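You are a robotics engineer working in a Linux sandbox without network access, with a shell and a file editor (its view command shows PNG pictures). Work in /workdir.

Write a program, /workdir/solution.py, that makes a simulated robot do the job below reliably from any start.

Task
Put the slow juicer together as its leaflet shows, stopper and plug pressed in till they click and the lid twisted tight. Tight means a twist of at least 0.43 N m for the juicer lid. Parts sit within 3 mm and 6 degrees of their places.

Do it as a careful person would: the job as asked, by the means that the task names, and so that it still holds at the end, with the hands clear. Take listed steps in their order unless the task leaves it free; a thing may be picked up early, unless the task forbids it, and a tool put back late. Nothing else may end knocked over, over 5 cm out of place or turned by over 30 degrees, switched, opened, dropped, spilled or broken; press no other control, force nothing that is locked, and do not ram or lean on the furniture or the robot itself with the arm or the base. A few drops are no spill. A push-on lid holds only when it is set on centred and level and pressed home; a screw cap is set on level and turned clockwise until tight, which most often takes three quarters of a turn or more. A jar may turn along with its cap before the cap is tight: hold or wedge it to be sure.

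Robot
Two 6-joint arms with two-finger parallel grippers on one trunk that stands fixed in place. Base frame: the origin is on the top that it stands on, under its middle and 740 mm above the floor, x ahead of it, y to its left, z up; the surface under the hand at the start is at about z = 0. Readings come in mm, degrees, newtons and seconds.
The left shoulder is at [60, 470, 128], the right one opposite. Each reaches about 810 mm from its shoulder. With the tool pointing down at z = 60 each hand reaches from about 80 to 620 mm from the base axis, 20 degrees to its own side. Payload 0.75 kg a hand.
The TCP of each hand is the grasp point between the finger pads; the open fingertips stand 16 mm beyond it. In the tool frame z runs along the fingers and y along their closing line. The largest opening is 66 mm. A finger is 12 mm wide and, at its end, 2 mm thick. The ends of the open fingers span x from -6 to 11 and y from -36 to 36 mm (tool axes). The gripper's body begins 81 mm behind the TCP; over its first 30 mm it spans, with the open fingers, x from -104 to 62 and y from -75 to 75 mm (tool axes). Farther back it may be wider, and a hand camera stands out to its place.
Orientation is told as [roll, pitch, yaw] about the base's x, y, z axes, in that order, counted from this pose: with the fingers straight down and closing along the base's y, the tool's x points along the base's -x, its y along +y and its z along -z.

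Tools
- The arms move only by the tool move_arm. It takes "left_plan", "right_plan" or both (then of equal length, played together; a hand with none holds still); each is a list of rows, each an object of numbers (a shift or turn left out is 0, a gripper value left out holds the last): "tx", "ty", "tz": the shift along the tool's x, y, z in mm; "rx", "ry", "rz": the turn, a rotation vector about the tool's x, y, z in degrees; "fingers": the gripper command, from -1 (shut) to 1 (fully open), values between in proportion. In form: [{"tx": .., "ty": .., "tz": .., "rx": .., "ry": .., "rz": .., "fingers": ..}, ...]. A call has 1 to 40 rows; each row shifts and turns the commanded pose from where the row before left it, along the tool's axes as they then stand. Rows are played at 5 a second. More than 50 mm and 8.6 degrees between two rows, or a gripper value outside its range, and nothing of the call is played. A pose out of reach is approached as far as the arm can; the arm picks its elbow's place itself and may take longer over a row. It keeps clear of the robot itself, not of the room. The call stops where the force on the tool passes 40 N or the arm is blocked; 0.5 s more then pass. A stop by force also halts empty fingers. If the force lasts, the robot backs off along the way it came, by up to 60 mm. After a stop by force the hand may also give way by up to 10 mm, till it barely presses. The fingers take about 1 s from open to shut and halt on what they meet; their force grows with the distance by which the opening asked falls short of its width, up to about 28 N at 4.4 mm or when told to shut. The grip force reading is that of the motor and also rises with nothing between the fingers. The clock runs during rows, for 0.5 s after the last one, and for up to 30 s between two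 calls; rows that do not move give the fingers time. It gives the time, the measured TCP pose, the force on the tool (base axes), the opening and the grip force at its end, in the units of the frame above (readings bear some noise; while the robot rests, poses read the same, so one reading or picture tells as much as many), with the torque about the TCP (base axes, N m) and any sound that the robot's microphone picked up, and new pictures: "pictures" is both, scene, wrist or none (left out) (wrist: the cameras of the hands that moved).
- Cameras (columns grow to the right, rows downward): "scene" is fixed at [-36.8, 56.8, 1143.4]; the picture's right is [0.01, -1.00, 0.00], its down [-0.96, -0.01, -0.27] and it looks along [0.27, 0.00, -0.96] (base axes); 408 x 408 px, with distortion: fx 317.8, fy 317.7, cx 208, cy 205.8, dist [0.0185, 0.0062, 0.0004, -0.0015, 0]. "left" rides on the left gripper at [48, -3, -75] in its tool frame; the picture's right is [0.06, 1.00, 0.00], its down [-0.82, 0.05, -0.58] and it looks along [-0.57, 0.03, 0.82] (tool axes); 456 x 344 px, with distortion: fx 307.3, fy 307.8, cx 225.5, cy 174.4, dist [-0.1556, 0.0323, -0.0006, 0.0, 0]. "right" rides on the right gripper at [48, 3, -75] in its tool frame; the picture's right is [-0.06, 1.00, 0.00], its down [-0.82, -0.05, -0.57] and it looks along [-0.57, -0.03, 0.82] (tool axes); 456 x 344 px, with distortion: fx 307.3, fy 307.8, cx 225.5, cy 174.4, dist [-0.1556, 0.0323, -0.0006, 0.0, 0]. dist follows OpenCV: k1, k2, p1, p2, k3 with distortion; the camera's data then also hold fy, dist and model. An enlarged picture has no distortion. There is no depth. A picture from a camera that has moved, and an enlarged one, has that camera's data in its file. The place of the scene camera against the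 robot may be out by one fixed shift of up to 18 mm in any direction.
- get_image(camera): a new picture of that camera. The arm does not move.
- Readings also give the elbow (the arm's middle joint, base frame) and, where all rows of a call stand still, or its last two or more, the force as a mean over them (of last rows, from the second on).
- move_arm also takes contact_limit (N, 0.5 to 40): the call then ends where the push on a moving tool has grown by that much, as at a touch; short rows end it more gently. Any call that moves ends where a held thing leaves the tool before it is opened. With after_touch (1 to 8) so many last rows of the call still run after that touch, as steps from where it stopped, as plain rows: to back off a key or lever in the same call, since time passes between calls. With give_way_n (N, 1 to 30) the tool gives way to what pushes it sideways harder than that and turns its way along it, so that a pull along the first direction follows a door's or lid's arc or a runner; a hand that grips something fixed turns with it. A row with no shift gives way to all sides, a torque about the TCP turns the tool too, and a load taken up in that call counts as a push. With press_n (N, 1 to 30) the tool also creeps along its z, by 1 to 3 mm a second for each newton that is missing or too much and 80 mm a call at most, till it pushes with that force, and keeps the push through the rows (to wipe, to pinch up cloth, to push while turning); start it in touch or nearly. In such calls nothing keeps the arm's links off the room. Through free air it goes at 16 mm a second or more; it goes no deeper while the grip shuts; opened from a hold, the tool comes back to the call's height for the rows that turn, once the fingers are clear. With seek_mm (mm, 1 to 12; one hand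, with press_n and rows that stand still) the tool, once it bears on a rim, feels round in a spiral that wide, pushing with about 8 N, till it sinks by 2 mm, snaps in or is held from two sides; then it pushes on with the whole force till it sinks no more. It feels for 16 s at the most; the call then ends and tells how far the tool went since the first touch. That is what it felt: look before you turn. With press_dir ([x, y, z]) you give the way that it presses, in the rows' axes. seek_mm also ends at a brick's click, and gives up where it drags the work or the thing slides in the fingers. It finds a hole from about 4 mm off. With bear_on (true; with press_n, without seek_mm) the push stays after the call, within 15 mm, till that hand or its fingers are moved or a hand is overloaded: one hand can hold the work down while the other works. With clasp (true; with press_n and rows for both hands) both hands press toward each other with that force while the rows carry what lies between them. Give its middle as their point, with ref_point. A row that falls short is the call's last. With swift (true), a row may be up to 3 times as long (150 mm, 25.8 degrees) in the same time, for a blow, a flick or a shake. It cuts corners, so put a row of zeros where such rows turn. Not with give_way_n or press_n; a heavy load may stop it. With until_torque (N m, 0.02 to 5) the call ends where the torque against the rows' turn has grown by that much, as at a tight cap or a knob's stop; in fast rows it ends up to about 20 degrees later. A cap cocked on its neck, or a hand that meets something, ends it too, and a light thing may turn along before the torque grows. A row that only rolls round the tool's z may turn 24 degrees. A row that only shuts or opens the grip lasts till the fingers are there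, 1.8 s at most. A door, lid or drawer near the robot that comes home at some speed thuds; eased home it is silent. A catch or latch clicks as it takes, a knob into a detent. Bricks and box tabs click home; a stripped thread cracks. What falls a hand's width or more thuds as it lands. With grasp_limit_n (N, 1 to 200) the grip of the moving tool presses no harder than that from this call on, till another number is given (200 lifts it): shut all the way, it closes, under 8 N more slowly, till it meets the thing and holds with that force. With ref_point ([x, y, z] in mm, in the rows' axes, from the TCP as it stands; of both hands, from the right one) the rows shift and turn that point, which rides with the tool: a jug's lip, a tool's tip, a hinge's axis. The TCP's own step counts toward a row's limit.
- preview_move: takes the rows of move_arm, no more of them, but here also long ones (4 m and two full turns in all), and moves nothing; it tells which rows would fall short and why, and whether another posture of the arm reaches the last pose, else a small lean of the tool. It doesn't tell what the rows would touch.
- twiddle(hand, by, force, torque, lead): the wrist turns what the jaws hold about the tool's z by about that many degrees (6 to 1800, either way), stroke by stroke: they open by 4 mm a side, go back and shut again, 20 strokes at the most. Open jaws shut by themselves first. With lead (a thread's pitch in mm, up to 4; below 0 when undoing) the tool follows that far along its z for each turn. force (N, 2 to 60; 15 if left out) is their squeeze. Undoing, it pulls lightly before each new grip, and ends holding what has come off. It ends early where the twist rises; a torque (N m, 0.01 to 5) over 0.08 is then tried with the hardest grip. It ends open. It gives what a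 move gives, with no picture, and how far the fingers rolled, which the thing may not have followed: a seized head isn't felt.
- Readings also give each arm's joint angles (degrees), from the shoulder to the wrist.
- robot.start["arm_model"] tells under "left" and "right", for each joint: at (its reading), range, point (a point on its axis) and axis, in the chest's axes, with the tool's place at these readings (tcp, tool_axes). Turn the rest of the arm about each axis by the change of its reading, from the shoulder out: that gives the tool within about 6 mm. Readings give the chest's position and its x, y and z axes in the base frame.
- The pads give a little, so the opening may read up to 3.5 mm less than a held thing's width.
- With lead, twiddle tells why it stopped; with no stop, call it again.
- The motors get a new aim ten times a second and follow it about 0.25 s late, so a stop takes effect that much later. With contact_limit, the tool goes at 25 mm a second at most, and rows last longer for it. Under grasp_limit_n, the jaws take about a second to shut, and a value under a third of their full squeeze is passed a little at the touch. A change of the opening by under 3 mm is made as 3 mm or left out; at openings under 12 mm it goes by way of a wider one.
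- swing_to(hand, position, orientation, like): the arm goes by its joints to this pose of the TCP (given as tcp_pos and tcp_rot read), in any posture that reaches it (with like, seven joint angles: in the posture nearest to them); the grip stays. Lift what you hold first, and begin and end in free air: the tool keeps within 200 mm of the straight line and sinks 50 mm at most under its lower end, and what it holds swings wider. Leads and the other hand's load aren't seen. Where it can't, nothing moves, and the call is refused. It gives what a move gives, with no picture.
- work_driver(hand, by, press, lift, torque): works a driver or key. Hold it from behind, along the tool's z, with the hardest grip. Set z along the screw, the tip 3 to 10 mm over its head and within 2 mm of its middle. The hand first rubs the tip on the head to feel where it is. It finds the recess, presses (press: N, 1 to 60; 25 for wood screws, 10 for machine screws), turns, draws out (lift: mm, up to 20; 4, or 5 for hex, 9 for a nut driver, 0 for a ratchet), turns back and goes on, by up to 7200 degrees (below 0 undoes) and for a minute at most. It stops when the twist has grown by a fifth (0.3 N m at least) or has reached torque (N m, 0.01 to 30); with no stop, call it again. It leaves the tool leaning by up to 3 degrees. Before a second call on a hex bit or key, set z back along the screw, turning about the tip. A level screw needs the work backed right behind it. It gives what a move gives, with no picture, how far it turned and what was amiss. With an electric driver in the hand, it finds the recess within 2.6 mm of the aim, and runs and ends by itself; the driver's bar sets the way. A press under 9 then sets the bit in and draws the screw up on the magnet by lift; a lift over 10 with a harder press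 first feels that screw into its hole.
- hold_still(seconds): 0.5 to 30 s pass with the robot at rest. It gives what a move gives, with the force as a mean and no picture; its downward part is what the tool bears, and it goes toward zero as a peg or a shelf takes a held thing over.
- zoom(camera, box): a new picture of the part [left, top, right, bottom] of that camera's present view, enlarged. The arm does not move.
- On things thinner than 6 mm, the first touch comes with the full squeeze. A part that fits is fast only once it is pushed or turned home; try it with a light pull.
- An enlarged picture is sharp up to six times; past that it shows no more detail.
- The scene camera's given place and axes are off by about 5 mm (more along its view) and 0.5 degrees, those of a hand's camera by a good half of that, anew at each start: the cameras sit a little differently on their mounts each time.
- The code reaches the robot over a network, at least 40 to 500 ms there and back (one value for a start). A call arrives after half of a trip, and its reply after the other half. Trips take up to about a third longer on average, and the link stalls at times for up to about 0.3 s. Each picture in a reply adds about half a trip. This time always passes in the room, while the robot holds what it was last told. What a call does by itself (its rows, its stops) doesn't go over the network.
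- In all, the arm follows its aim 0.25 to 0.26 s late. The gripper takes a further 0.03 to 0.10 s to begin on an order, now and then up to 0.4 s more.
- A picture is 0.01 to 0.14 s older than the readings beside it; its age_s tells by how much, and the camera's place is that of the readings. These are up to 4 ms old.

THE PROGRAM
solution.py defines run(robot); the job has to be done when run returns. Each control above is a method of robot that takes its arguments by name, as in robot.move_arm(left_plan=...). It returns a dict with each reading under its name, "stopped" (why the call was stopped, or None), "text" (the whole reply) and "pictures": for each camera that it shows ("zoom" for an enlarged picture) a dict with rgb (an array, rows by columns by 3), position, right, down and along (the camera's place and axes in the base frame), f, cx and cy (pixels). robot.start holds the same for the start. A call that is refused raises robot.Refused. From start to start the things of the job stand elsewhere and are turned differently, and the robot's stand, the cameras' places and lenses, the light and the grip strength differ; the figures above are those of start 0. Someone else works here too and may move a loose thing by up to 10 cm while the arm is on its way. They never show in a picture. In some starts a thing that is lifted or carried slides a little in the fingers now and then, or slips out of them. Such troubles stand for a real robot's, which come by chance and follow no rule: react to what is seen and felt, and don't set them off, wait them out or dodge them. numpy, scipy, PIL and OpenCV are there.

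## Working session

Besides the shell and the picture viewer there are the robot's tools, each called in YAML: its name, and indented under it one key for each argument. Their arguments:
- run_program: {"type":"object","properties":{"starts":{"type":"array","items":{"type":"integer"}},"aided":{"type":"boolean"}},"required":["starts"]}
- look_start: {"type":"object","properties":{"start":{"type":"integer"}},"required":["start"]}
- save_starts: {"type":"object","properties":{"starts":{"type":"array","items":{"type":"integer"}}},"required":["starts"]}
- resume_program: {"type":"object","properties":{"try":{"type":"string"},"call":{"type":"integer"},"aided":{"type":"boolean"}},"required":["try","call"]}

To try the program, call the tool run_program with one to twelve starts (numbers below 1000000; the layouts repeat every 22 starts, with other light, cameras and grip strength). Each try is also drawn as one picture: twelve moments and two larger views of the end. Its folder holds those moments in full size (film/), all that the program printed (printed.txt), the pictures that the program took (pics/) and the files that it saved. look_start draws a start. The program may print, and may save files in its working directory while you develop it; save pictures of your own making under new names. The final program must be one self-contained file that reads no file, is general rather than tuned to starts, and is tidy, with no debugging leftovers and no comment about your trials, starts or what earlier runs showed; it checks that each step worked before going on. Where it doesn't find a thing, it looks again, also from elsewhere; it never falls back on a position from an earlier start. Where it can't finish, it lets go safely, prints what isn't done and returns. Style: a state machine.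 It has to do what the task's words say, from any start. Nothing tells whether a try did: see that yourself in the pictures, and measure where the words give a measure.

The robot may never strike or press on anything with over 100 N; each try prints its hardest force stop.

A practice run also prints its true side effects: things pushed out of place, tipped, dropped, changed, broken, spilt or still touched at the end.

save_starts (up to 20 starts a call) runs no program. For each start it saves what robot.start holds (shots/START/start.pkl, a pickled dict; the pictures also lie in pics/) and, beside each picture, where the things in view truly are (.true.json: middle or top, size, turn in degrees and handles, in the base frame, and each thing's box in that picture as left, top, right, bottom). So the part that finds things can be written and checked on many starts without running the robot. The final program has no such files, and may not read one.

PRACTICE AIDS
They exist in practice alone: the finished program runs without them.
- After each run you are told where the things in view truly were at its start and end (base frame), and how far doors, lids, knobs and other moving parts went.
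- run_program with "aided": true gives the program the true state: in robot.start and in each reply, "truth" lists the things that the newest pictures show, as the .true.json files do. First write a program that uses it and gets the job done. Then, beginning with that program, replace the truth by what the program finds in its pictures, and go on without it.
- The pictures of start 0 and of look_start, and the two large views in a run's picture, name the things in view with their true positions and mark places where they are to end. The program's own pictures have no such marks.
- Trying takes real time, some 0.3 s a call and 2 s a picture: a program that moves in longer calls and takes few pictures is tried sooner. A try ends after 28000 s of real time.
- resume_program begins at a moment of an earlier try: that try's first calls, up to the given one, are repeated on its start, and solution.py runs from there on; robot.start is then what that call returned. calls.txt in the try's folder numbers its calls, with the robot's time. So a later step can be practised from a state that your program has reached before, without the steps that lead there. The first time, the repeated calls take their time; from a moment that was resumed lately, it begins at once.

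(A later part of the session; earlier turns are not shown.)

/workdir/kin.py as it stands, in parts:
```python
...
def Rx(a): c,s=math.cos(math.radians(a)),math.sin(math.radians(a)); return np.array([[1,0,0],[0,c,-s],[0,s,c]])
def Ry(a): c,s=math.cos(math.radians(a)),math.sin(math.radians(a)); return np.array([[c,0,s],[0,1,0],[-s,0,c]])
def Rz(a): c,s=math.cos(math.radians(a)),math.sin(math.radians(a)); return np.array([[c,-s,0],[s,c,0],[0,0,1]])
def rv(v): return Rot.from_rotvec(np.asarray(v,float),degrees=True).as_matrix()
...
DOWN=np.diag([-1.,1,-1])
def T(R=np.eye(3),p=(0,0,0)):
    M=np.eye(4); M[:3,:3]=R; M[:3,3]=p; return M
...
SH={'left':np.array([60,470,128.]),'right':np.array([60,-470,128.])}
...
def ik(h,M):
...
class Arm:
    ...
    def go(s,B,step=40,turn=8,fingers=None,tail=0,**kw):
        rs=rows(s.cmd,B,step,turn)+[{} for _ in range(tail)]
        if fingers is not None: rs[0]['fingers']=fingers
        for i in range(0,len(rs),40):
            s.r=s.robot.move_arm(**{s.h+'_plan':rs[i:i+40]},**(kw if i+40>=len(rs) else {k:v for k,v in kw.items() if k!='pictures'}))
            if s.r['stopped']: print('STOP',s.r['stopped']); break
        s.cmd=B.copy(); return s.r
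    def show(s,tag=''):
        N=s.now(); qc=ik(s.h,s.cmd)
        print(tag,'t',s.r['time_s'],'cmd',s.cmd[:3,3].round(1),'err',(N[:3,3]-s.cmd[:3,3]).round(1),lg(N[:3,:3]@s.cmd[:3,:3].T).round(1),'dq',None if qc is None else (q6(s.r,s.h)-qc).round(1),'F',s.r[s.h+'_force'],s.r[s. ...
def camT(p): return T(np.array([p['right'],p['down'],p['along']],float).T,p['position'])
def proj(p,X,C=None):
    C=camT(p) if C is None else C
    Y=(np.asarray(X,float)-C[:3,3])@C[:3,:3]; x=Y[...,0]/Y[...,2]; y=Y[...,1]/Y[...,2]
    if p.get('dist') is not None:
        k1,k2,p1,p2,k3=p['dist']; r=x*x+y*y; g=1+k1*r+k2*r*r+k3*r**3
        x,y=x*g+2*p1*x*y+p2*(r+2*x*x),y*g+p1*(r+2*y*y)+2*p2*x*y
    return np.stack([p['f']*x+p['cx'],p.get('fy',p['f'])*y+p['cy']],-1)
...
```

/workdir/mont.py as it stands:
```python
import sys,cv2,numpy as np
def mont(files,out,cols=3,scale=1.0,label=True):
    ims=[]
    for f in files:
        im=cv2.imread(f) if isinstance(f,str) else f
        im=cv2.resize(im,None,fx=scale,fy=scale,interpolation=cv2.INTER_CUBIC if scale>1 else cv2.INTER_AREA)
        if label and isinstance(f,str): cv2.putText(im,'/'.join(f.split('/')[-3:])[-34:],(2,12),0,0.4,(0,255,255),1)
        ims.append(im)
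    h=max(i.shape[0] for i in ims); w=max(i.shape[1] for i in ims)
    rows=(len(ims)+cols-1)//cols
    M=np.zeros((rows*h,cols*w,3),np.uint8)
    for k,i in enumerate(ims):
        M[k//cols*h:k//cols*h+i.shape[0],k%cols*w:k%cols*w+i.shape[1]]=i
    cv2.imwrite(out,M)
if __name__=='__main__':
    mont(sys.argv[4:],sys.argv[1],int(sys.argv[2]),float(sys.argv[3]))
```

View /workdir/tmp/a.png

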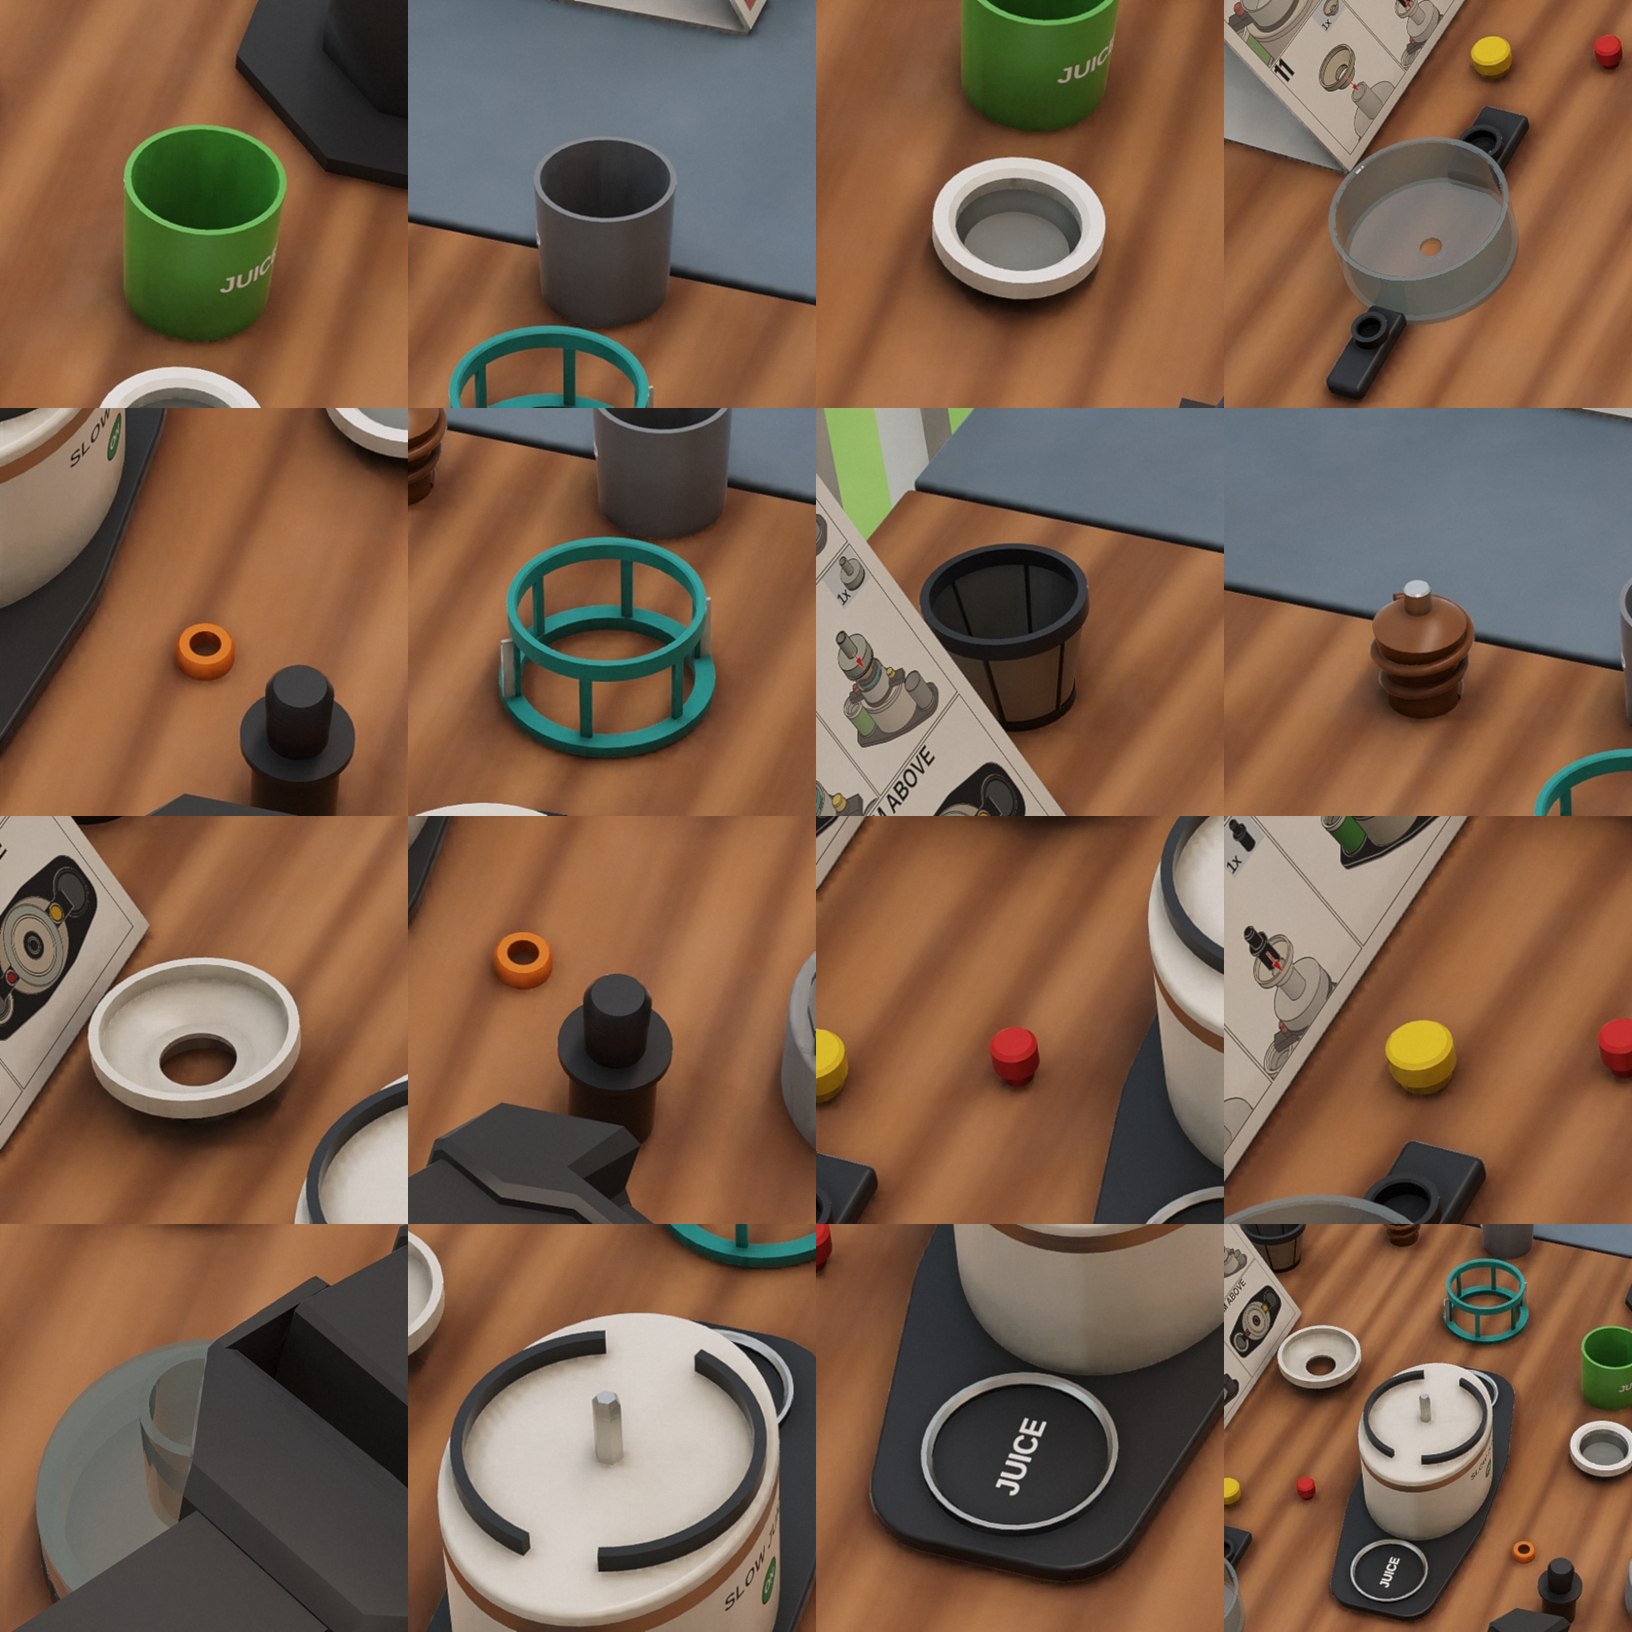

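```bash
cd /workdir; cat >> kin.py <<'EOF'
CAM={'left':T(rv([-28.07,-26.44,83.62]),[47.7,-3,-74.8]),'right':T(rv([-26.86,-28.53,90.2]),[47.7,3,-75.05])}
def tool(yaw,tilt=0,p=(0,0,0),roll=0):
    return T(Rz(yaw)@Ry(-tilt)@Rx(roll)@DOWN,p)
def aim(h,X,yaw,tilt,dist,roll=0):
    M=tool(yaw,tilt,roll=roll); C=M@CAM[h]; M[:3,3]=np.array(X)-dist*C[:3,2]-C[:3,3]; return M
def az(h,X): return math.degrees(math.atan2(X[1]-SH[h][1],X[0]-SH[h][0]))
def ok(h,M):
    q=ik(h,M)
    return q is not None and -100<q[1]<68 and 12<q[2]<170 and abs(q[3])<80 and 8<q[4]<124 and abs(q[5])<170
EOF
cat > solution.py <<'EOF'
import sys; sys.path.insert(0,'/workdir')
from kin import *
np.set_printoptions(suppress=True,precision=2,linewidth=200)
def run(robot):
    L=Arm(robot,'left'); R=Arm(robot,'right')
    tr={t['name']:t for t in robot.start['truth']}; sc=robot.start['pictures']['scene']
    out={'truth':tr,'grip':[],'v':[]}
    def z(X,w):
        u=proj(sc,X); h=max(34,w/2*sc['f']/np.linalg.norm(np.array(X)-sc['position']))
        u=np.clip(u,h,408-h)
        return robot.zoom(camera='scene',box=[float(v) for v in (u[0]-h,u[1]-h,u[0]+h,u[1]+h)])['pictures']['zoom']
    p=np.array([420,-180,380.]); v=p-sc['position']; v/=np.linalg.norm(v)
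    zt=np.array([0.7,0.7,0]); zt-=v*(zt@v); zt/=np.linalg.norm(zt)
    R1=np.array([v,np.cross(zt,v),zt]).T
    for Rm,f in ((R1,1),(R1,-1),(R1@Rz(90),1),(R1@Rz(180),1)):
        M=T(Rm,p); print(ik('right',M)); R.go(M,fingers=f,tail=5); R.show()
        out['grip'].append((R.r,z(p-70*zt,260)))
    R.go(T(R1@Rz(90),p)); R.go(T(R1,p)); R.go(T(DOWN,[300,-300,330]))
    for f in (1,0,-1,1):
        r=robot.move_arm(right_plan=[{'fingers':f}],pictures='wrist'); out['grip'].append((r,r['pictures']['right']))
    def view(A,n,dy,tilt,dist):
        X=np.array(tr[n]['centre']); M=aim(A.h,X,az(A.h,X)+dy,tilt,dist)
        if not ok(A.h,M): print('no',n,ik(A.h,M)); return
        U=A.cmd.copy(); U[2,3]=260; A.go(U); U=M.copy(); U[2,3]=260; A.go(U); r=A.go(M,tail=3,pictures='wrist'); A.show(n)
        pc=r['pictures'][A.h]; u=proj(pc,X); h=min(170,max(tr[n]['size'])*.62*307/dist+25)
        b=[max(0,u[0]-h*1.32),max(0,u[1]-h),min(456,u[0]+h*1.32),min(344,u[1]+h)]
        out['v'].append((n,A.h,r,robot.zoom(camera=A.h,box=[float(x) for x in b])['pictures']['zoom']))
    view(R,'shaft seal',0,10,150); view(R,'pulp plug',-60,20,170); view(R,'food pusher',0,15,230); view(R,'foam sieve',0,28,220)
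    view(R,'juicer auger',0,28,250); view(R,'juicer auger',0,0,190); view(R,'feed hopper',-10,25,260);  view(R,'wiper cage',0,10,260)
    view(L,'drip stopper',0,30,190); view(L,'juicer lid',0,28,270); view(L,'juicer lid',0,-10,240); view(L,'juicer drum',0,25,300); view(L,'juicer drum',0,-5,260); view(L,'juice strainer',15,25,330)
    pickle.dump(out,open('views.pkl','wb'))
EOF
```

```text
(no output)
```

run_program:
  starts: [0]
  aided: true

```text
start 0: the program ran to its end; ended at 107 s after 71 calls; force stops 0; side effects: none; picture: runs/005_start0/film.png
truly, at the start (base frame, mm): juicer base middle [320.0, -70.0, 69.0], turned -90.0 degrees; juice cup middle [201.0, -329.0, 35.0], turned 66.0 degrees; pulp cup middle [373.0, -517.0, 35.0], turned -116.0 degrees; foam sieve middle [182.0, 53.0, 12.0], turned 157.0 degrees; juicer drum middle [475.0, 190.0, 25.0], turned -90.0 degrees; shaft seal middle [165.0, -175.0, 5.0], turned 178.0 degrees; wiper cage middle [381.0, -342.0, 28.0], turned -76.0 degrees; juice strainer middle [469.0, -19.0, 33.0], turned -74.0 degrees; juicer auger middle [530.0, -404.0, 35.0], turned 69.0 degrees; feed hopper middle [469.0, -199.0, 18.0], turned -90.0 degrees; food pusher middle [142.0, -114.0, 40.0], turned 36.0 degrees; drip stopper middle [136.0, 168.0, 11.0], turned 76.0 degrees; pulp plug middle [163.0, -227.0, 11.0], turned 69.0 degrees; juicer lid middle [327.0, 261.0, 46.0], turned -6.0 degrees; puzzle slider middle [325.0, 480.0, 14.0], turned -90.0 degrees; locking bone middle [235.0, 480.0, 11.0], turned -90.0 degrees
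truly, at the end (base frame, mm): juicer base middle [320.0, -70.0, 69.0], turned -90.0 degrees; juice cup middle [201.0, -329.0, 35.0], turned 66.0 degrees; pulp cup middle [373.0, -517.0, 35.0], turned -116.0 degrees; foam sieve middle [182.0, 53.0, 12.0], turned 157.0 degrees; juicer drum middle [475.0, 190.0, 25.0], turned -90.0 degrees; shaft seal middle [165.0, -175.0, 5.0], turned 178.0 degrees; wiper cage middle [381.0, -342.0, 28.0], turned -76.0 degrees; juice strainer middle [469.0, -19.0, 33.0], turned -74.0 degrees; juicer auger middle [530.0, -404.0, 35.0], turned 69.0 degrees; feed hopper middle [469.0, -199.0, 18.0], turned -90.0 degrees; food pusher middle [142.0, -114.0, 40.0], turned 36.0 degrees; drip stopper middle [136.0, 168.0, 11.0], turned 76.0 degrees; pulp plug middle [163.0, -227.0, 11.0], turned 69.0 degrees; juicer lid middle [327.0, 261.0, 46.0], turned -6.0 degrees; juicer leaflet middle [634.0, -70.0, 133.0], turned -90.0 degrees; feeder cover middle [150.0, -715.0, 15.0], turned -90.0 degrees
139.45  30.96   6.09]
 t 14.5 cmd [ 420. -180.  380.] err [-27.4 -24.1  -2.3] [ -3.   19.  -10.9] dq [   7.5  -10.2   -1.5 -117.8  -27.6  130.1] F [0.5, -0.6, 2.0] [0.0, 0.06, -0.01] 66.0
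shaft seal t 35.2 cmd [ 147.5 -217.7   45.3] err [-75.2  20.   72.7] [-0.9  8.3 -5.2] dq [ 12.8  -6.2 -10.6   6.   19.   15.8] F [1.3, 0.5, 7.1] [-0.36, -0.08, 0.1] 65.7
pulp plug t 42.0 cmd [  94.4 -232.6   54.1] err [-76.7  24.6  84.1] [-1.1  8.7 -5.3] dq [  8.9  -1.7 -18.7  14.1  20.9   1.8] F [-0.1, 1.2, 6.7] [-0.31, -0.04, -0.06] 65.7
food pusher t 48.3 cmd [ 112.4 -220.8  127.5] err [-60.8  26.4  74. ] [-2.   8.6 -5.3] dq [ 10.3   2.5 -16.7   4.8  16.8  15.4] F [1.7, 9.0, 5.5] [-0.35, 0.07, 0.06] 65.7
foam sieve t 53.7 cmd [150.6 -61.5  67.8] err [-55.7  18.7  67.9] [-1.2  8.6 -5.5] dq [  7.   -3.7 -10.8   3.   17.   12.5] F [2.0, 2.2, 4.9] [-0.33, 0.09, -0.01] 65.7
juicer auger t 60.2 cmd [ 385.3 -418.7  104.4] err [-88.2  -0.9  39.1] [-0.8  9.7 -5.4] dq [  5.8 -16.3   1.5  -3.4  25.   12.2] F [7.9, 1.0, 4.8] [-0.01, 0.32, -0.03] 65.7
juicer auger t 65.1 cmd [ 468.8 -409.   115.4] err [-87.  -10.6  21.8] [-1.1  9.9 -5.7] dq [ -0.2 -10.5  10.4   0.9  10.1   5.3] F [10.3, 2.0, 2.3] [-0.04, 0.28, 0.0] 65.7
feed hopper t 70.8 cmd [ 328.9 -253.5   99.9] err [-73.3   4.6  45.4] [-0.9  8.8 -5.5] dq [ 9.9 -8.8 -3.4  5.1 20.8 10.1] F [1.6, 0.6, 6.9] [-0.25, 0.25, -0.03] 65.7
wiper cage t 75.8 cmd [ 263.7 -382.3  146. ] err [-77.5  11.3  58.6] [-1.1  9.5 -5.2] dq [12.4 -8.3 -7.2  2.  24.  17.8] F [6.8, 2.1, 7.4] [-0.14, 0.29, 0.05] 65.7
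drip stopper t 82.1 cmd [109.8 257.8  50.2] err [ 2.2 -2.   1.4] [-0.1 -0.7 -0.1] dq [ 0.1  0.3 -0.4  1.2 -0.1 -0.6] F [-0.2, 2.1, 8.1] [0.27, 0.11, 0.04] 66.0
juicer lid t 87.6 cmd [194.5 356.7 124.7] err [1.9 1.5 1.3] [ 0.2 -0.5  0.1] dq [ 0.4 -0.1 -0.2  0.4  0.1  0.3] F [-1.3, -2.4, 5.9] [0.27, 0.19, 0.02] 66.0
juicer lid t 92.3 cmd [270.6 298.5 181.4] err [ 0.  -0.9  3.1] [-0.1 -0.6  0.1] dq [-0.3 -0.2 -0.4  0.3  0.2 -0.4] F [-0.2, -0.2, 5.0] [0.23, 0.18, 0.01] 66.0
juicer drum t 97.2 cmd [317.6 287.4 127.1] err [-1.1  0.7  3.5] [ 0.2 -0.7 -0.1] dq [-0.4 -0.7 -0.   0.9  0.3 -0.7] F [-1.1, -0.2, 5.5] [0.13, 0.25, 0.0] 66.0
juicer drum t 101.9 cmd [397.8 234.9 171.3] err [ 0.5 -1.2  3.5] [ 0.2 -0.5 -0. ] dq [-0.3  0.1 -0.7  0.6  0.5 -0.3] F [0.9, -1.0, 4.6] [0.23, 0.17, -0.01] 66.0
juice strainer t 106.6 cmd [291.6  95.4 150.1] err [-0.1  3.4  0. ] [ 0.3 -0.2 -0.1] dq [ 0.1 -0.4  0.5  0.2  0.1  0.3] F [0.5, -0.4, 4.1] [0.2, 0.17, 0.1] 66.0
```

```bash
cd /workdir; python3 - <<'EOF'
import pickle,cv2,glob
from mont import mont
d=pickle.load(open(sorted(glob.glob('runs/*/views.pkl'))[-1],'rb'))
mont([g[1]['rgb'][...,::-1] for g in d['grip'][:7]],'tmp/a.png',4,1.0)
mont([g[3]['rgb'][...,::-1] for g in d['v']],'tmp/b.png',4,1.0)
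EOF
```

```text
(no output)
```

View /workdir/tmp/a.png

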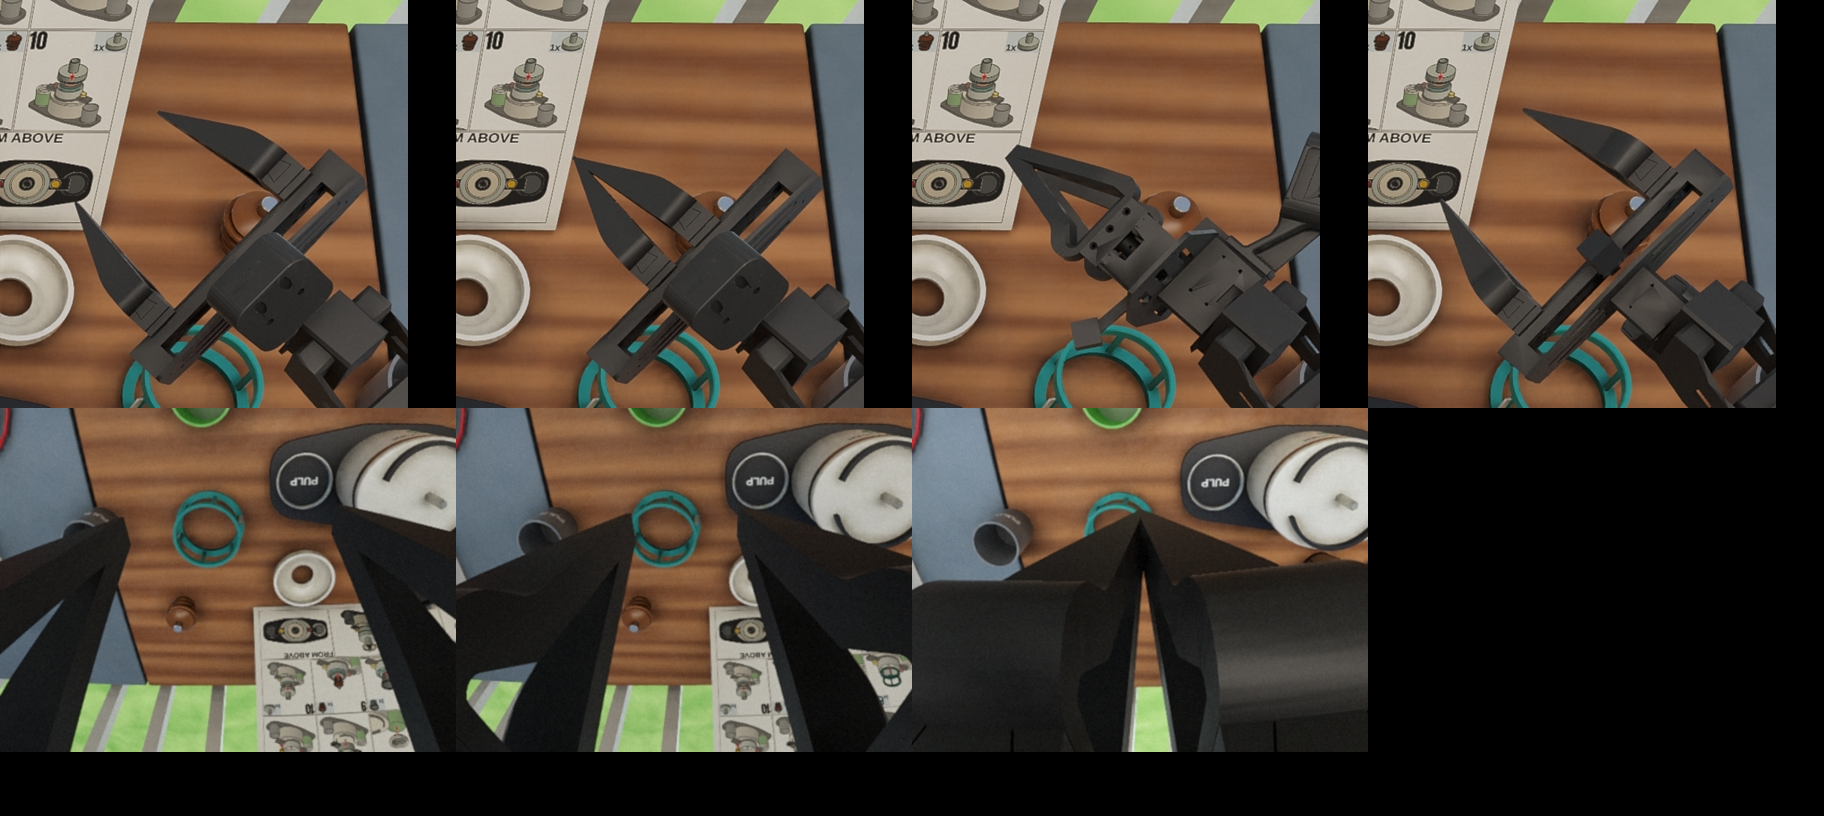

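View /workdir/tmp/b.png

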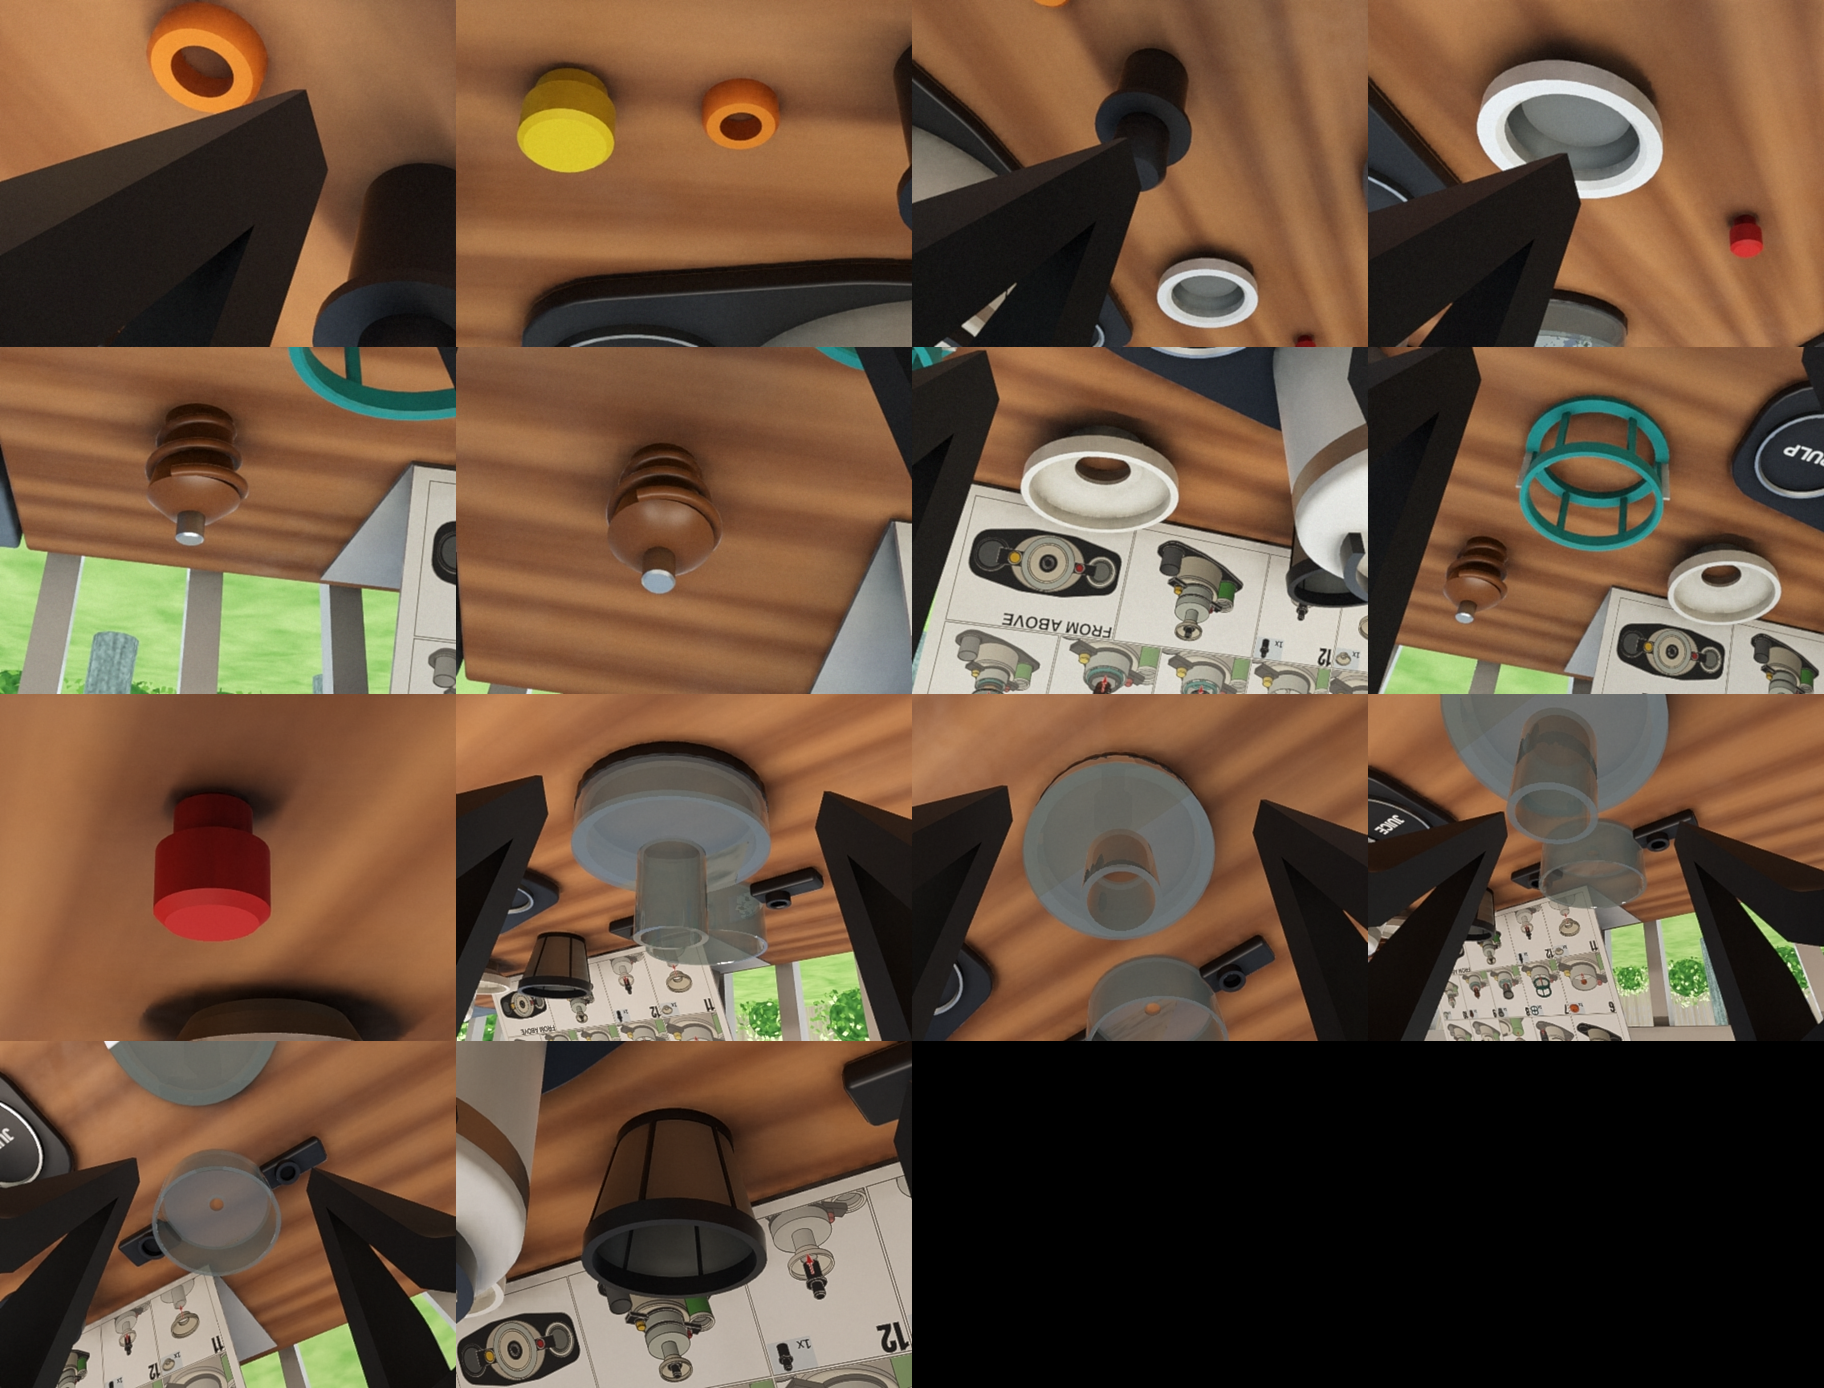

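```bash
cd /workdir
cat > edge.py <<'EOF'
from kin import *
from scipy.optimize import least_squares
np.set_printoptions(suppress=True,precision=2,linewidth=200)
def prep(p,sig=0.8):
    if 'im' not in p: p['im']=cv2.GaussianBlur(np.sqrt(p['rgb'].astype(np.float32)/255+.02),(0,0),sig)
    return p['im']
def samp(im,uv):
    sh=uv.shape[:-1]; uv=uv.reshape(-1,2).astype(np.float32); n=len(uv); m=(-n)%1000
    uv=np.concatenate([uv,np.zeros((m,2),np.float32)]).reshape(-1,1000,2)
    o=cv2.remap(im,uv,None,cv2.INTER_LINEAR,borderMode=cv2.BORDER_REPLICATE)
    return o.reshape(n+m,-1)[:n].reshape(*sh,-1)
def circ(r,z,a,c=(0,0)):
    a=np.radians(a); return np.stack([c[0]+r*np.cos(a),c[1]+r*np.sin(a),z+0*a],-1),np.stack([-np.sin(a),np.cos(a),0*a],-1)
def un(p,C,P,Tn):
    u=proj(p,P,C); t=proj(p,P+.1*Tn,C)-u; t/=np.linalg.norm(t,axis=-1,keepdims=True)+1e-12
    return u,np.stack([t[...,1],-t[...,0]],-1)
def inside(p,u,m=3):
    h,w=p['rgb'].shape[:2]; return (u[...,0]>m)&(u[...,1]>m)&(u[...,0]<w-1-m)&(u[...,1]<h-1-m)
def strength(p,u,n):
    im=prep(p); return np.linalg.norm(samp(im,u+n*.7)-samp(im,u-n*.7),axis=-1)*inside(p,u)
def find(p,u,n,w):
    s=np.arange(-w,w+.01,.5); g=strength(p,u[:,None]+s[None,:,None]*n[:,None],n[:,None])
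    pk=np.zeros_like(g); pk[:,1:-1]=np.where((g[:,1:-1]>=g[:,2:])&(g[:,1:-1]>g[:,:-2]),g[:,1:-1],0)
    k=np.argmax(pk*np.exp(-(s/w)**2*1.5),1); i=np.arange(len(u)); k=np.clip(k,1,len(s)-2)
    a,b,c=g[i,k-1],g[i,k],g[i,k+1]; d=s[k]+.5*np.clip(.5*(a-c)/(a-2*b+c-1e-9),-.5,.5)
    return d,pk[i,k]
def shift_search(p,u,n,W,step=1,cap=.08):
    im=prep(p,1.0); gx=cv2.Sobel(im,-1,1,0)/8; gy=cv2.Sobel(im,-1,0,1)/8
    s=np.arange(-W,W+1,step); D=np.stack(np.meshgrid(s,s),-1).reshape(-1,2); U=u[None]+D[:,None]
    g=np.linalg.norm(samp(gx,U)*n[None,:,:1]+samp(gy,U)*n[None,:,1:],axis=-1)*inside(p,U)
    sc=np.minimum(g,cap).mean(1); return D[sc.argmax()],sc.max()
def dT(x): return T(rv(x[3:6]),x[:3])
def xf(M,P): return P@M[:3,:3].T+M[:3,3]
EOF
cat > geo1.py <<'EOF'
from edge import *
RIM={'juice cup':[(36,70),(33,70)],'pulp cup':[(36,70),(33,70)],'foam sieve':[(37,24)],'feed hopper':[(48,35)],'juice strainer':[(41.5,65)],'juicer drum':[(58,50),(55,50)]}
A=np.arange(0,360,5.); res={}
for s in range(12):
    d=pickle.load(open(f'runs/004_start{s}/survey.pkl','rb')); C0=camT(d['scene']); obs=[]
    for n,cs in RIM.items():
        p=d['z'][n]; c=d['truth'][n]['centre']
        P,Tn=map(np.concatenate,zip(*[circ(r,z,A,c) for r,z in cs]))
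        u,nn=un(p,C0,P,Tn); D,sc=shift_search(p,u,nn,50,1)
        e,g=find(p,u+D,nn,3); obs.append((p,P,u+D+nn*e[:,None],nn,g>.02))
    def f(x):
        C=C0@dT(x); return np.concatenate([(((proj(p,P,C)-U)*nn).sum(1)*1200/p['f'])[m]/.3 for p,P,U,nn,m in obs]+[x[:3]/12,x[3:]/.5])
    o=least_squares(f,np.zeros(6),loss='soft_l1'); o=least_squares(f,o.x,loss='cauchy'); res[s]=C0@dT(o.x)
    print(s,o.x,np.median(abs(o.fun)).round(2))
pickle.dump(res,open('tmp/scams.pkl','wb'))
EOF
python3 geo1.py
```

```text
0 [ 8.54  0.05 -8.12 -0.32 -0.34  0.15] 0.8
1 [ 2.22  2.88 -9.41 -0.04 -0.39  0.07] 0.46
2 [10.51  7.65 -0.84  0.38 -0.22  0.42] 0.5
3 [ -2.     4.46 -20.53  -0.72   0.35  -0.3 ] 0.41
4 [ -4.45 -10.31   3.79   0.18   0.24   0.27] 0.41
5 [-4.98 -7.69 -8.12 -0.09 -0.23 -0.36] 0.38
6 [-5.6  -2.97 -6.9   0.28  0.41 -0.08] 0.49
7 [-5.29  4.07 -4.33  0.09  0.04 -0.02] 0.88
8 [-0.57  5.12 -6.61 -0.41 -0.15 -0.07] 0.68
9 [ 3.66 -1.05  6.51  0.    0.43 -0.63] 0.54
10 [-3.7  -7.66 -7.5  -0.    0.54 -0.05] 0.51
11 [-1.3   4.62 -7.12 -0.08  0.53 -0.6 ] 0.34
```

```bash
cd /workdir; cat > geo2.py <<'EOF'
from edge import *
from scipy.ndimage import maximum_filter
from mont import mont
cams=pickle.load(open('tmp/scams.pkl','rb'))
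D=[pickle.load(open(f'runs/004_start{s}/survey.pkl','rb')) for s in range(12)]
A=np.arange(0,360,4.)
SPEC={'juice cup':([(36,70),(33,70)],40,75),'foam sieve':([(37,24)],42,30),'feed hopper':([(48,35)],52,40),'juice strainer':([(41.5,65)],46,70),'juicer drum':([(58,50),(55,50)],62,55),
'wiper cage':([(52.5,6),(47,55)],56,60),'food pusher':([(22,52)],26,85),'juicer lid':([(62,35)],68,96),'juicer auger':([(6,69)],32,74),'shaft seal':([(12,5),(6.5,9)],15,13),'drip stopper':([(10,19)],14,26),'pulp plug':([(14,19)],18,26)}
def hough(views,R,Z,z0=-3,r0=2,st=.25):
    rs=np.arange(r0,R,st); zs=np.arange(z0,Z,st*2); out=np.zeros((2,len(zs),len(rs)))
    for p,C,c,a in views:
        v=C[:2,3]-c[:2]; fr=(np.cos(np.radians(a))*v[0]+np.sin(np.radians(a))*v[1])>0
        for i,z in enumerate(zs):
            ca,sa=np.cos(np.radians(a)),np.sin(np.radians(a))
            P=np.stack([c[0]+rs[:,None]*ca,c[1]+rs[:,None]*sa,z+0*rs[:,None]*ca],-1); Tn=np.stack([-sa,ca,0*ca],-1)
            u,n=un(p,C,P,Tn); g=np.sqrt(np.minimum(strength(p,u,n),.15))
            out[0,i]+=g[:,fr].mean(1); out[1,i]+=g[:,~fr].mean(1)
    return rs,zs,out/len(views)
def peaks(rs,zs,H,k=9):
    m=(H==maximum_filter(H,(7,5))); i,j=np.nonzero(m); o=np.argsort(-H[i,j])[:k]
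    return ' '.join('(%.2f,%.1f):%d'%(rs[j[t]],zs[i[t]],100*H[i[t],j[t]]) for t in o)
def centre(p,C,c,cs):
    c=np.array(c[:2],float); best=None; s=np.arange(-1.2,1.3,.15)
    P,Tn=map(np.concatenate,zip(*[circ(r,z,A,c) for r,z in cs]))
    G=np.stack(np.meshgrid(s,s),-1).reshape(-1,2); G3=np.c_[G,0*G[:,0]]
    u,n=un(p,C,P[None]+G3[:,None],Tn); return c+G[np.minimum(strength(p,u,n),.15).mean(1).argmax()]
if __name__=='__main__':
  for n,(cs,R,Z) in SPEC.items():
    for it in range(2):
        V=[(d['z'][n],cams[s],centre(d['z'][n],cams[s],d['truth'][n]['centre'],cs) if it else np.array(d['truth'][n]['centre'][:2]),A) for s,d in enumerate(D)]
        rs,zs,H=hough(V,R,Z,st=.5 if it==0 else .25)
        S=H.mean(0); m=(S==maximum_filter(S,(5,3))); i,j=np.nonzero(m); o=np.argsort(-S[i,j])[:3]; cs=[(rs[j[t]],zs[i[t]]) for t in o]
    print(n,'\n both',peaks(rs,zs,H.mean(0),7),'\n front',peaks(rs,zs,H[0],8),'\n back',peaks(rs,zs,H[1],8))
EOF
time python3 geo2.py
```

```text
juice cup 
 both (32.75,70.0):38 (36.00,70.0):36 (34.50,65.5):25 (32.25,-1.0):19 (34.75,32.0):16 (35.25,42.0):16 (38.00,52.0):15 
 front (32.75,70.0):38 (36.00,70.0):37 (33.00,1.0):23 (34.75,32.0):20 (35.00,41.5):19 (31.75,27.0):14 (31.00,28.5):14 (24.00,21.5):14 
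 back (33.00,69.5):38 (36.00,70.0):36 (36.50,60.0):23 (30.50,3.0):19 (28.50,11.5):15 (29.75,12.5):15 (31.00,9.5):15 (31.75,6.5):14
foam sieve 
 both (37.00,23.5):38 (27.25,20.5):38 (22.75,4.5):34 (30.25,24.0):19 (35.25,2.0):18 (32.50,-3.0):18 (23.25,21.5):13 
 front (27.25,20.5):38 (37.25,24.5):38 (37.00,14.5):38 (23.25,7.5):32 (22.50,-3.0):28 (26.25,1.0):19 (30.50,24.5):19 (20.75,4.5):13 
 back (37.00,24.5):38 (37.00,24.0):38 (37.25,23.5):38 (36.75,25.0):38 (37.00,23.5):38 (27.25,21.5):38 (23.00,4.0):37 (27.50,13.5):35
feed hopper 
 both (17.50,15.0):38 (48.00,35.0):38 (43.50,35.0):34 (48.25,24.5):29 (49.75,30.0):27 (46.00,29.0):22 (44.00,24.5):20 
 front (17.50,15.0):38 (48.00,35.0):37 (48.00,24.0):37 (43.25,34.5):31 (41.50,17.5):20 (43.00,22.0):20 (38.25,8.5):18 (33.50,9.0):15 
 back (18.00,14.5):38 (18.25,14.0):38 (17.75,14.5):38 (17.50,15.5):38 (18.00,15.0):38 (17.75,15.0):38 (17.50,15.0):38 (18.25,14.5):38
juice strainer 
 both (36.75,65.0):35 (41.50,65.0):34 (41.50,55.0):25 (27.50,5.0):25 (29.50,1.0):24 (37.00,55.0):22 (39.00,69.5):22 
 front (37.00,65.0):34 (28.75,-0.5):34 (41.50,65.0):33 (27.75,5.5):32 (41.25,54.5):31 (24.50,-3.0):23 (32.75,9.5):21 (35.00,49.5):19 
 back (36.75,65.0):37 (41.25,65.0):36 (37.00,55.0):27 (12.75,2.0):24 (42.00,55.0):20 (12.50,6.5):20 (4.25,20.5):20 (5.25,19.5):20
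juicer drum 
 both (58.00,50.0):31 (7.50,5.0):29 (54.50,48.0):25 (55.75,45.0):23 (56.75,53.5):22 (58.00,5.0):22 (58.75,3.0):21 
 front (58.00,50.0):32 (7.50,5.5):27 (58.00,0.0):24 (58.00,5.0):23 (54.75,49.0):22 (53.75,4.5):18 (58.25,15.0):16 (2.00,23.0):14 
 back (7.50,5.0):32 (58.00,50.0):31 (54.25,48.5):28 (54.00,5.0):22 (59.00,40.0):22 (58.25,4.5):21 (52.50,16.0):15 (59.00,10.5):11
wiper cage 
 both (47.50,55.0):37 (52.50,8.0):34 (43.00,54.0):34 (42.75,8.0):33 (41.50,49.0):27 (41.50,4.0):26 (49.00,50.5):26 
 front (52.50,8.0):38 (47.50,55.0):36 (42.75,54.0):35 (43.00,8.0):32 (52.00,1.5):32 (47.50,45.5):30 (41.25,39.0):24 (41.00,30.5):21 
 back (47.50,55.0):38 (42.50,8.5):35 (43.00,54.0):33 (52.75,7.5):31 (42.75,45.5):30 (43.25,-0.5):29 (49.50,40.0):24 (48.25,34.0):22
food pusher 
 both (10.00,80.0):35 (22.00,50.0):31 (12.75,75.0):22 (12.00,50.0):20 (16.75,1.5):19 (13.00,68.5):19 (14.25,62.0):19 
 front (10.00,80.0):36 (22.00,50.0):29 (11.75,49.5):29 (16.75,1.5):28 (2.75,48.5):17 (2.00,44.5):17 (7.50,30.0):17 (6.00,23.5):17 
 back (10.00,80.0):34 (22.00,50.0):32 (12.25,76.5):30 (2.00,31.5):14 (2.00,34.5):14 (2.00,-3.0):12 (8.25,9.0):12 (17.00,38.0):12
juicer lid 
 both (62.50,36.0):26 (18.00,91.0):24 (62.75,10.5):19 (63.50,1.0):18 (63.75,13.5):17 (21.75,36.0):17 (17.75,35.5):17 
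 front (62.50,10.0):30 (63.25,-0.5):28 (62.75,36.5):26 (17.75,90.5):23 (21.50,90.5):23 (62.75,19.5):21 (21.75,36.0):20 (18.00,36.5):19 
 back (62.50,36.0):27 (18.00,91.0):24 (18.25,31.5):17 (22.00,35.5):14 (21.75,24.5):12 (19.75,17.5):11 (18.25,43.5):11 (54.00,9.0):11
juicer auger 
 both (6.75,68.0):38 (24.00,46.0):29 (7.25,56.5):25 (25.25,43.0):24 (19.00,0.0):20 (4.00,50.0):20 (27.50,38.5):19 
 front (6.50,67.0):38 (23.75,45.5):35 (6.75,55.5):34 (23.50,37.5):29 (25.00,42.5):28 (22.25,34.5):28 (18.75,-0.5):28 (20.75,28.5):26 
 back (6.50,68.5):38 (23.75,46.5):23 (2.00,53.5):19 (6.00,47.0):17 (2.50,-1.0):17 (2.00,36.0):17 (2.00,38.0):17 (5.75,24.5):17
shaft seal 
 both (6.50,8.5):38 (6.50,9.0):38 (10.50,9.0):34 (12.25,1.0):27 (12.00,6.0):26 (8.50,-2.0):23 
 front (6.25,8.5):38 (6.50,8.5):38 (6.50,9.5):38 (6.50,9.0):38 (6.75,9.5):38 (6.75,10.0):38 (10.50,8.5):35 (12.00,0.0):29 
 back (6.75,8.0):38 (6.50,8.5):38 (6.75,8.5):38 (6.25,9.0):38 (6.50,9.0):38 (6.75,9.0):38 (6.25,9.5):38 (10.50,9.0):33
drip stopper 
 both (10.00,20.0):31 (8.00,22.0):27 (10.25,10.0):24 (12.00,8.0):18 (3.75,-3.0):13 (5.00,2.5):13 (2.00,-0.5):12 
 front (10.00,20.0):32 (9.75,8.5):30 (7.75,21.5):27 (7.00,16.5):22 (5.00,2.5):19 (11.75,7.0):17 (2.00,0.0):16 (2.75,15.5):6 
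 back (9.75,20.5):31 (7.75,22.5):27 (12.25,23.0):10 (3.25,-3.0):8 (2.00,6.0):7 (3.75,4.5):7 (3.25,19.0):5 (4.25,13.5):5
pulp plug 
 both (14.00,20.0):37 (12.50,23.5):25 (8.00,-3.0):14 (5.75,-1.0):11 (2.00,3.0):7 (2.00,6.0):7 (2.00,-3.0):7 
 front (14.00,20.0):38 (13.75,8.5):32 (12.00,22.0):24 (11.00,16.5):21 (2.00,6.0):9 (5.50,10.0):8 (3.75,8.0):8 (2.00,10.5):6 
 back (13.75,20.5):36 (2.00,3.0):8 (7.00,-3.0):7 (5.50,-1.0):7 (6.75,1.5):6 (2.00,7.0):6 (2.00,-3.0):6 (2.00,18.5):5
real	0m37.101s
user	0m36.017s
sys	0m0.977s
```

```bash
cd /workdir; cat > geo3.py <<'EOF'
from geo2 import *
V=[];W1=[];W2=[]
for s,d in enumerate(D):
    b=d['truth']['juicer base']; c=np.array(b['centre'][:2]); e=Rz(b['yaw'])[:2,0]
    V.append((d['z']['top'],cams[s],c,b['yaw']+np.r_[np.arange(40,141,4.),np.arange(220,321,4.)]))
rs,zs,H=hough(V,80,145,z0=70,r0=3)
print('top',peaks(rs,zs,H.mean(0),6),'\n',peaks(rs,zs,H[0],8),'\n',peaks(rs,zs,H[1],8))
def rect(p,C,M,z,x0,x1,y0,y1,k=4):
    X,Y=np.meshgrid(np.arange(x0,x1,1/k),np.arange(y1,y0,-1/k)); u=proj(p,xf(M,np.stack([X,Y,0*X+z],-1)),C).astype(np.float32)
    im=cv2.remap(p['rgb'][...,::-1],u,None,cv2.INTER_CUBIC); im=(255*(im/255.)**.7).astype(np.uint8)
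    for x in range(int(np.ceil(x0/10))*10,x1,10):
        for y in range(int(np.ceil(y0/10))*10,y1,10): cv2.circle(im,(int((x-x0)*k),int((y1-y)*k)),1,(255,255,0),-1)
        if x%20==0: cv2.putText(im,str(x),(int((x-x0)*k)-10,12),0,.4,(0,255,255))
    for y in range(int(np.ceil(y0/20))*20,y1,20): cv2.putText(im,str(y),(0,int((y1-y)*k)+4),0,.4,(0,255,255))
    return im
if __name__=='__main__':
    d=D[2]; b=d['truth']['juicer base']; M=T(Rz(b['yaw']),b['centre'][:2]+[0]); t=d['truth']['juicer drum']; Md=T(Rz(t['yaw']),t['centre'][:2]+[0])
    a=rect(d['z']['juicer base'],cams[2],M,8,-190,190,-85,85)
    b2=rect(d['z']['top'],cams[2],M,112,-90,90,-80,80); c=rect(d['z']['juicer drum'],cams[2],Md,16,-125,125,-80,80)
    o=np.zeros((a.shape[0]+b2.shape[0],b2.shape[1]+c.shape[1],3),np.uint8); o[:a.shape[0],:a.shape[1]]=a; o[a.shape[0]:]=np.hstack([b2,c]); cv2.imwrite('tmp/a.png',o)
EOF
python3 geo3.py
```

```text
top (57.50,108.5):31 (65.25,109.5):30 (64.00,113.5):30 (59.00,113.5):29 (61.75,97.0):29 (61.25,121.0):26 
 (59.00,114.0):37 (64.00,105.0):36 (3.50,137.0):29 (64.00,113.5):25 (67.50,87.5):24 (67.75,71.0):24 (70.00,79.0):24 (69.25,76.0):24 
 (63.75,114.0):36 (58.75,105.5):34 (53.25,119.5):25 (5.50,134.5):24 (50.00,128.0):23 (59.00,113.5):23 (72.25,92.0):23 (70.25,76.0):21
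```

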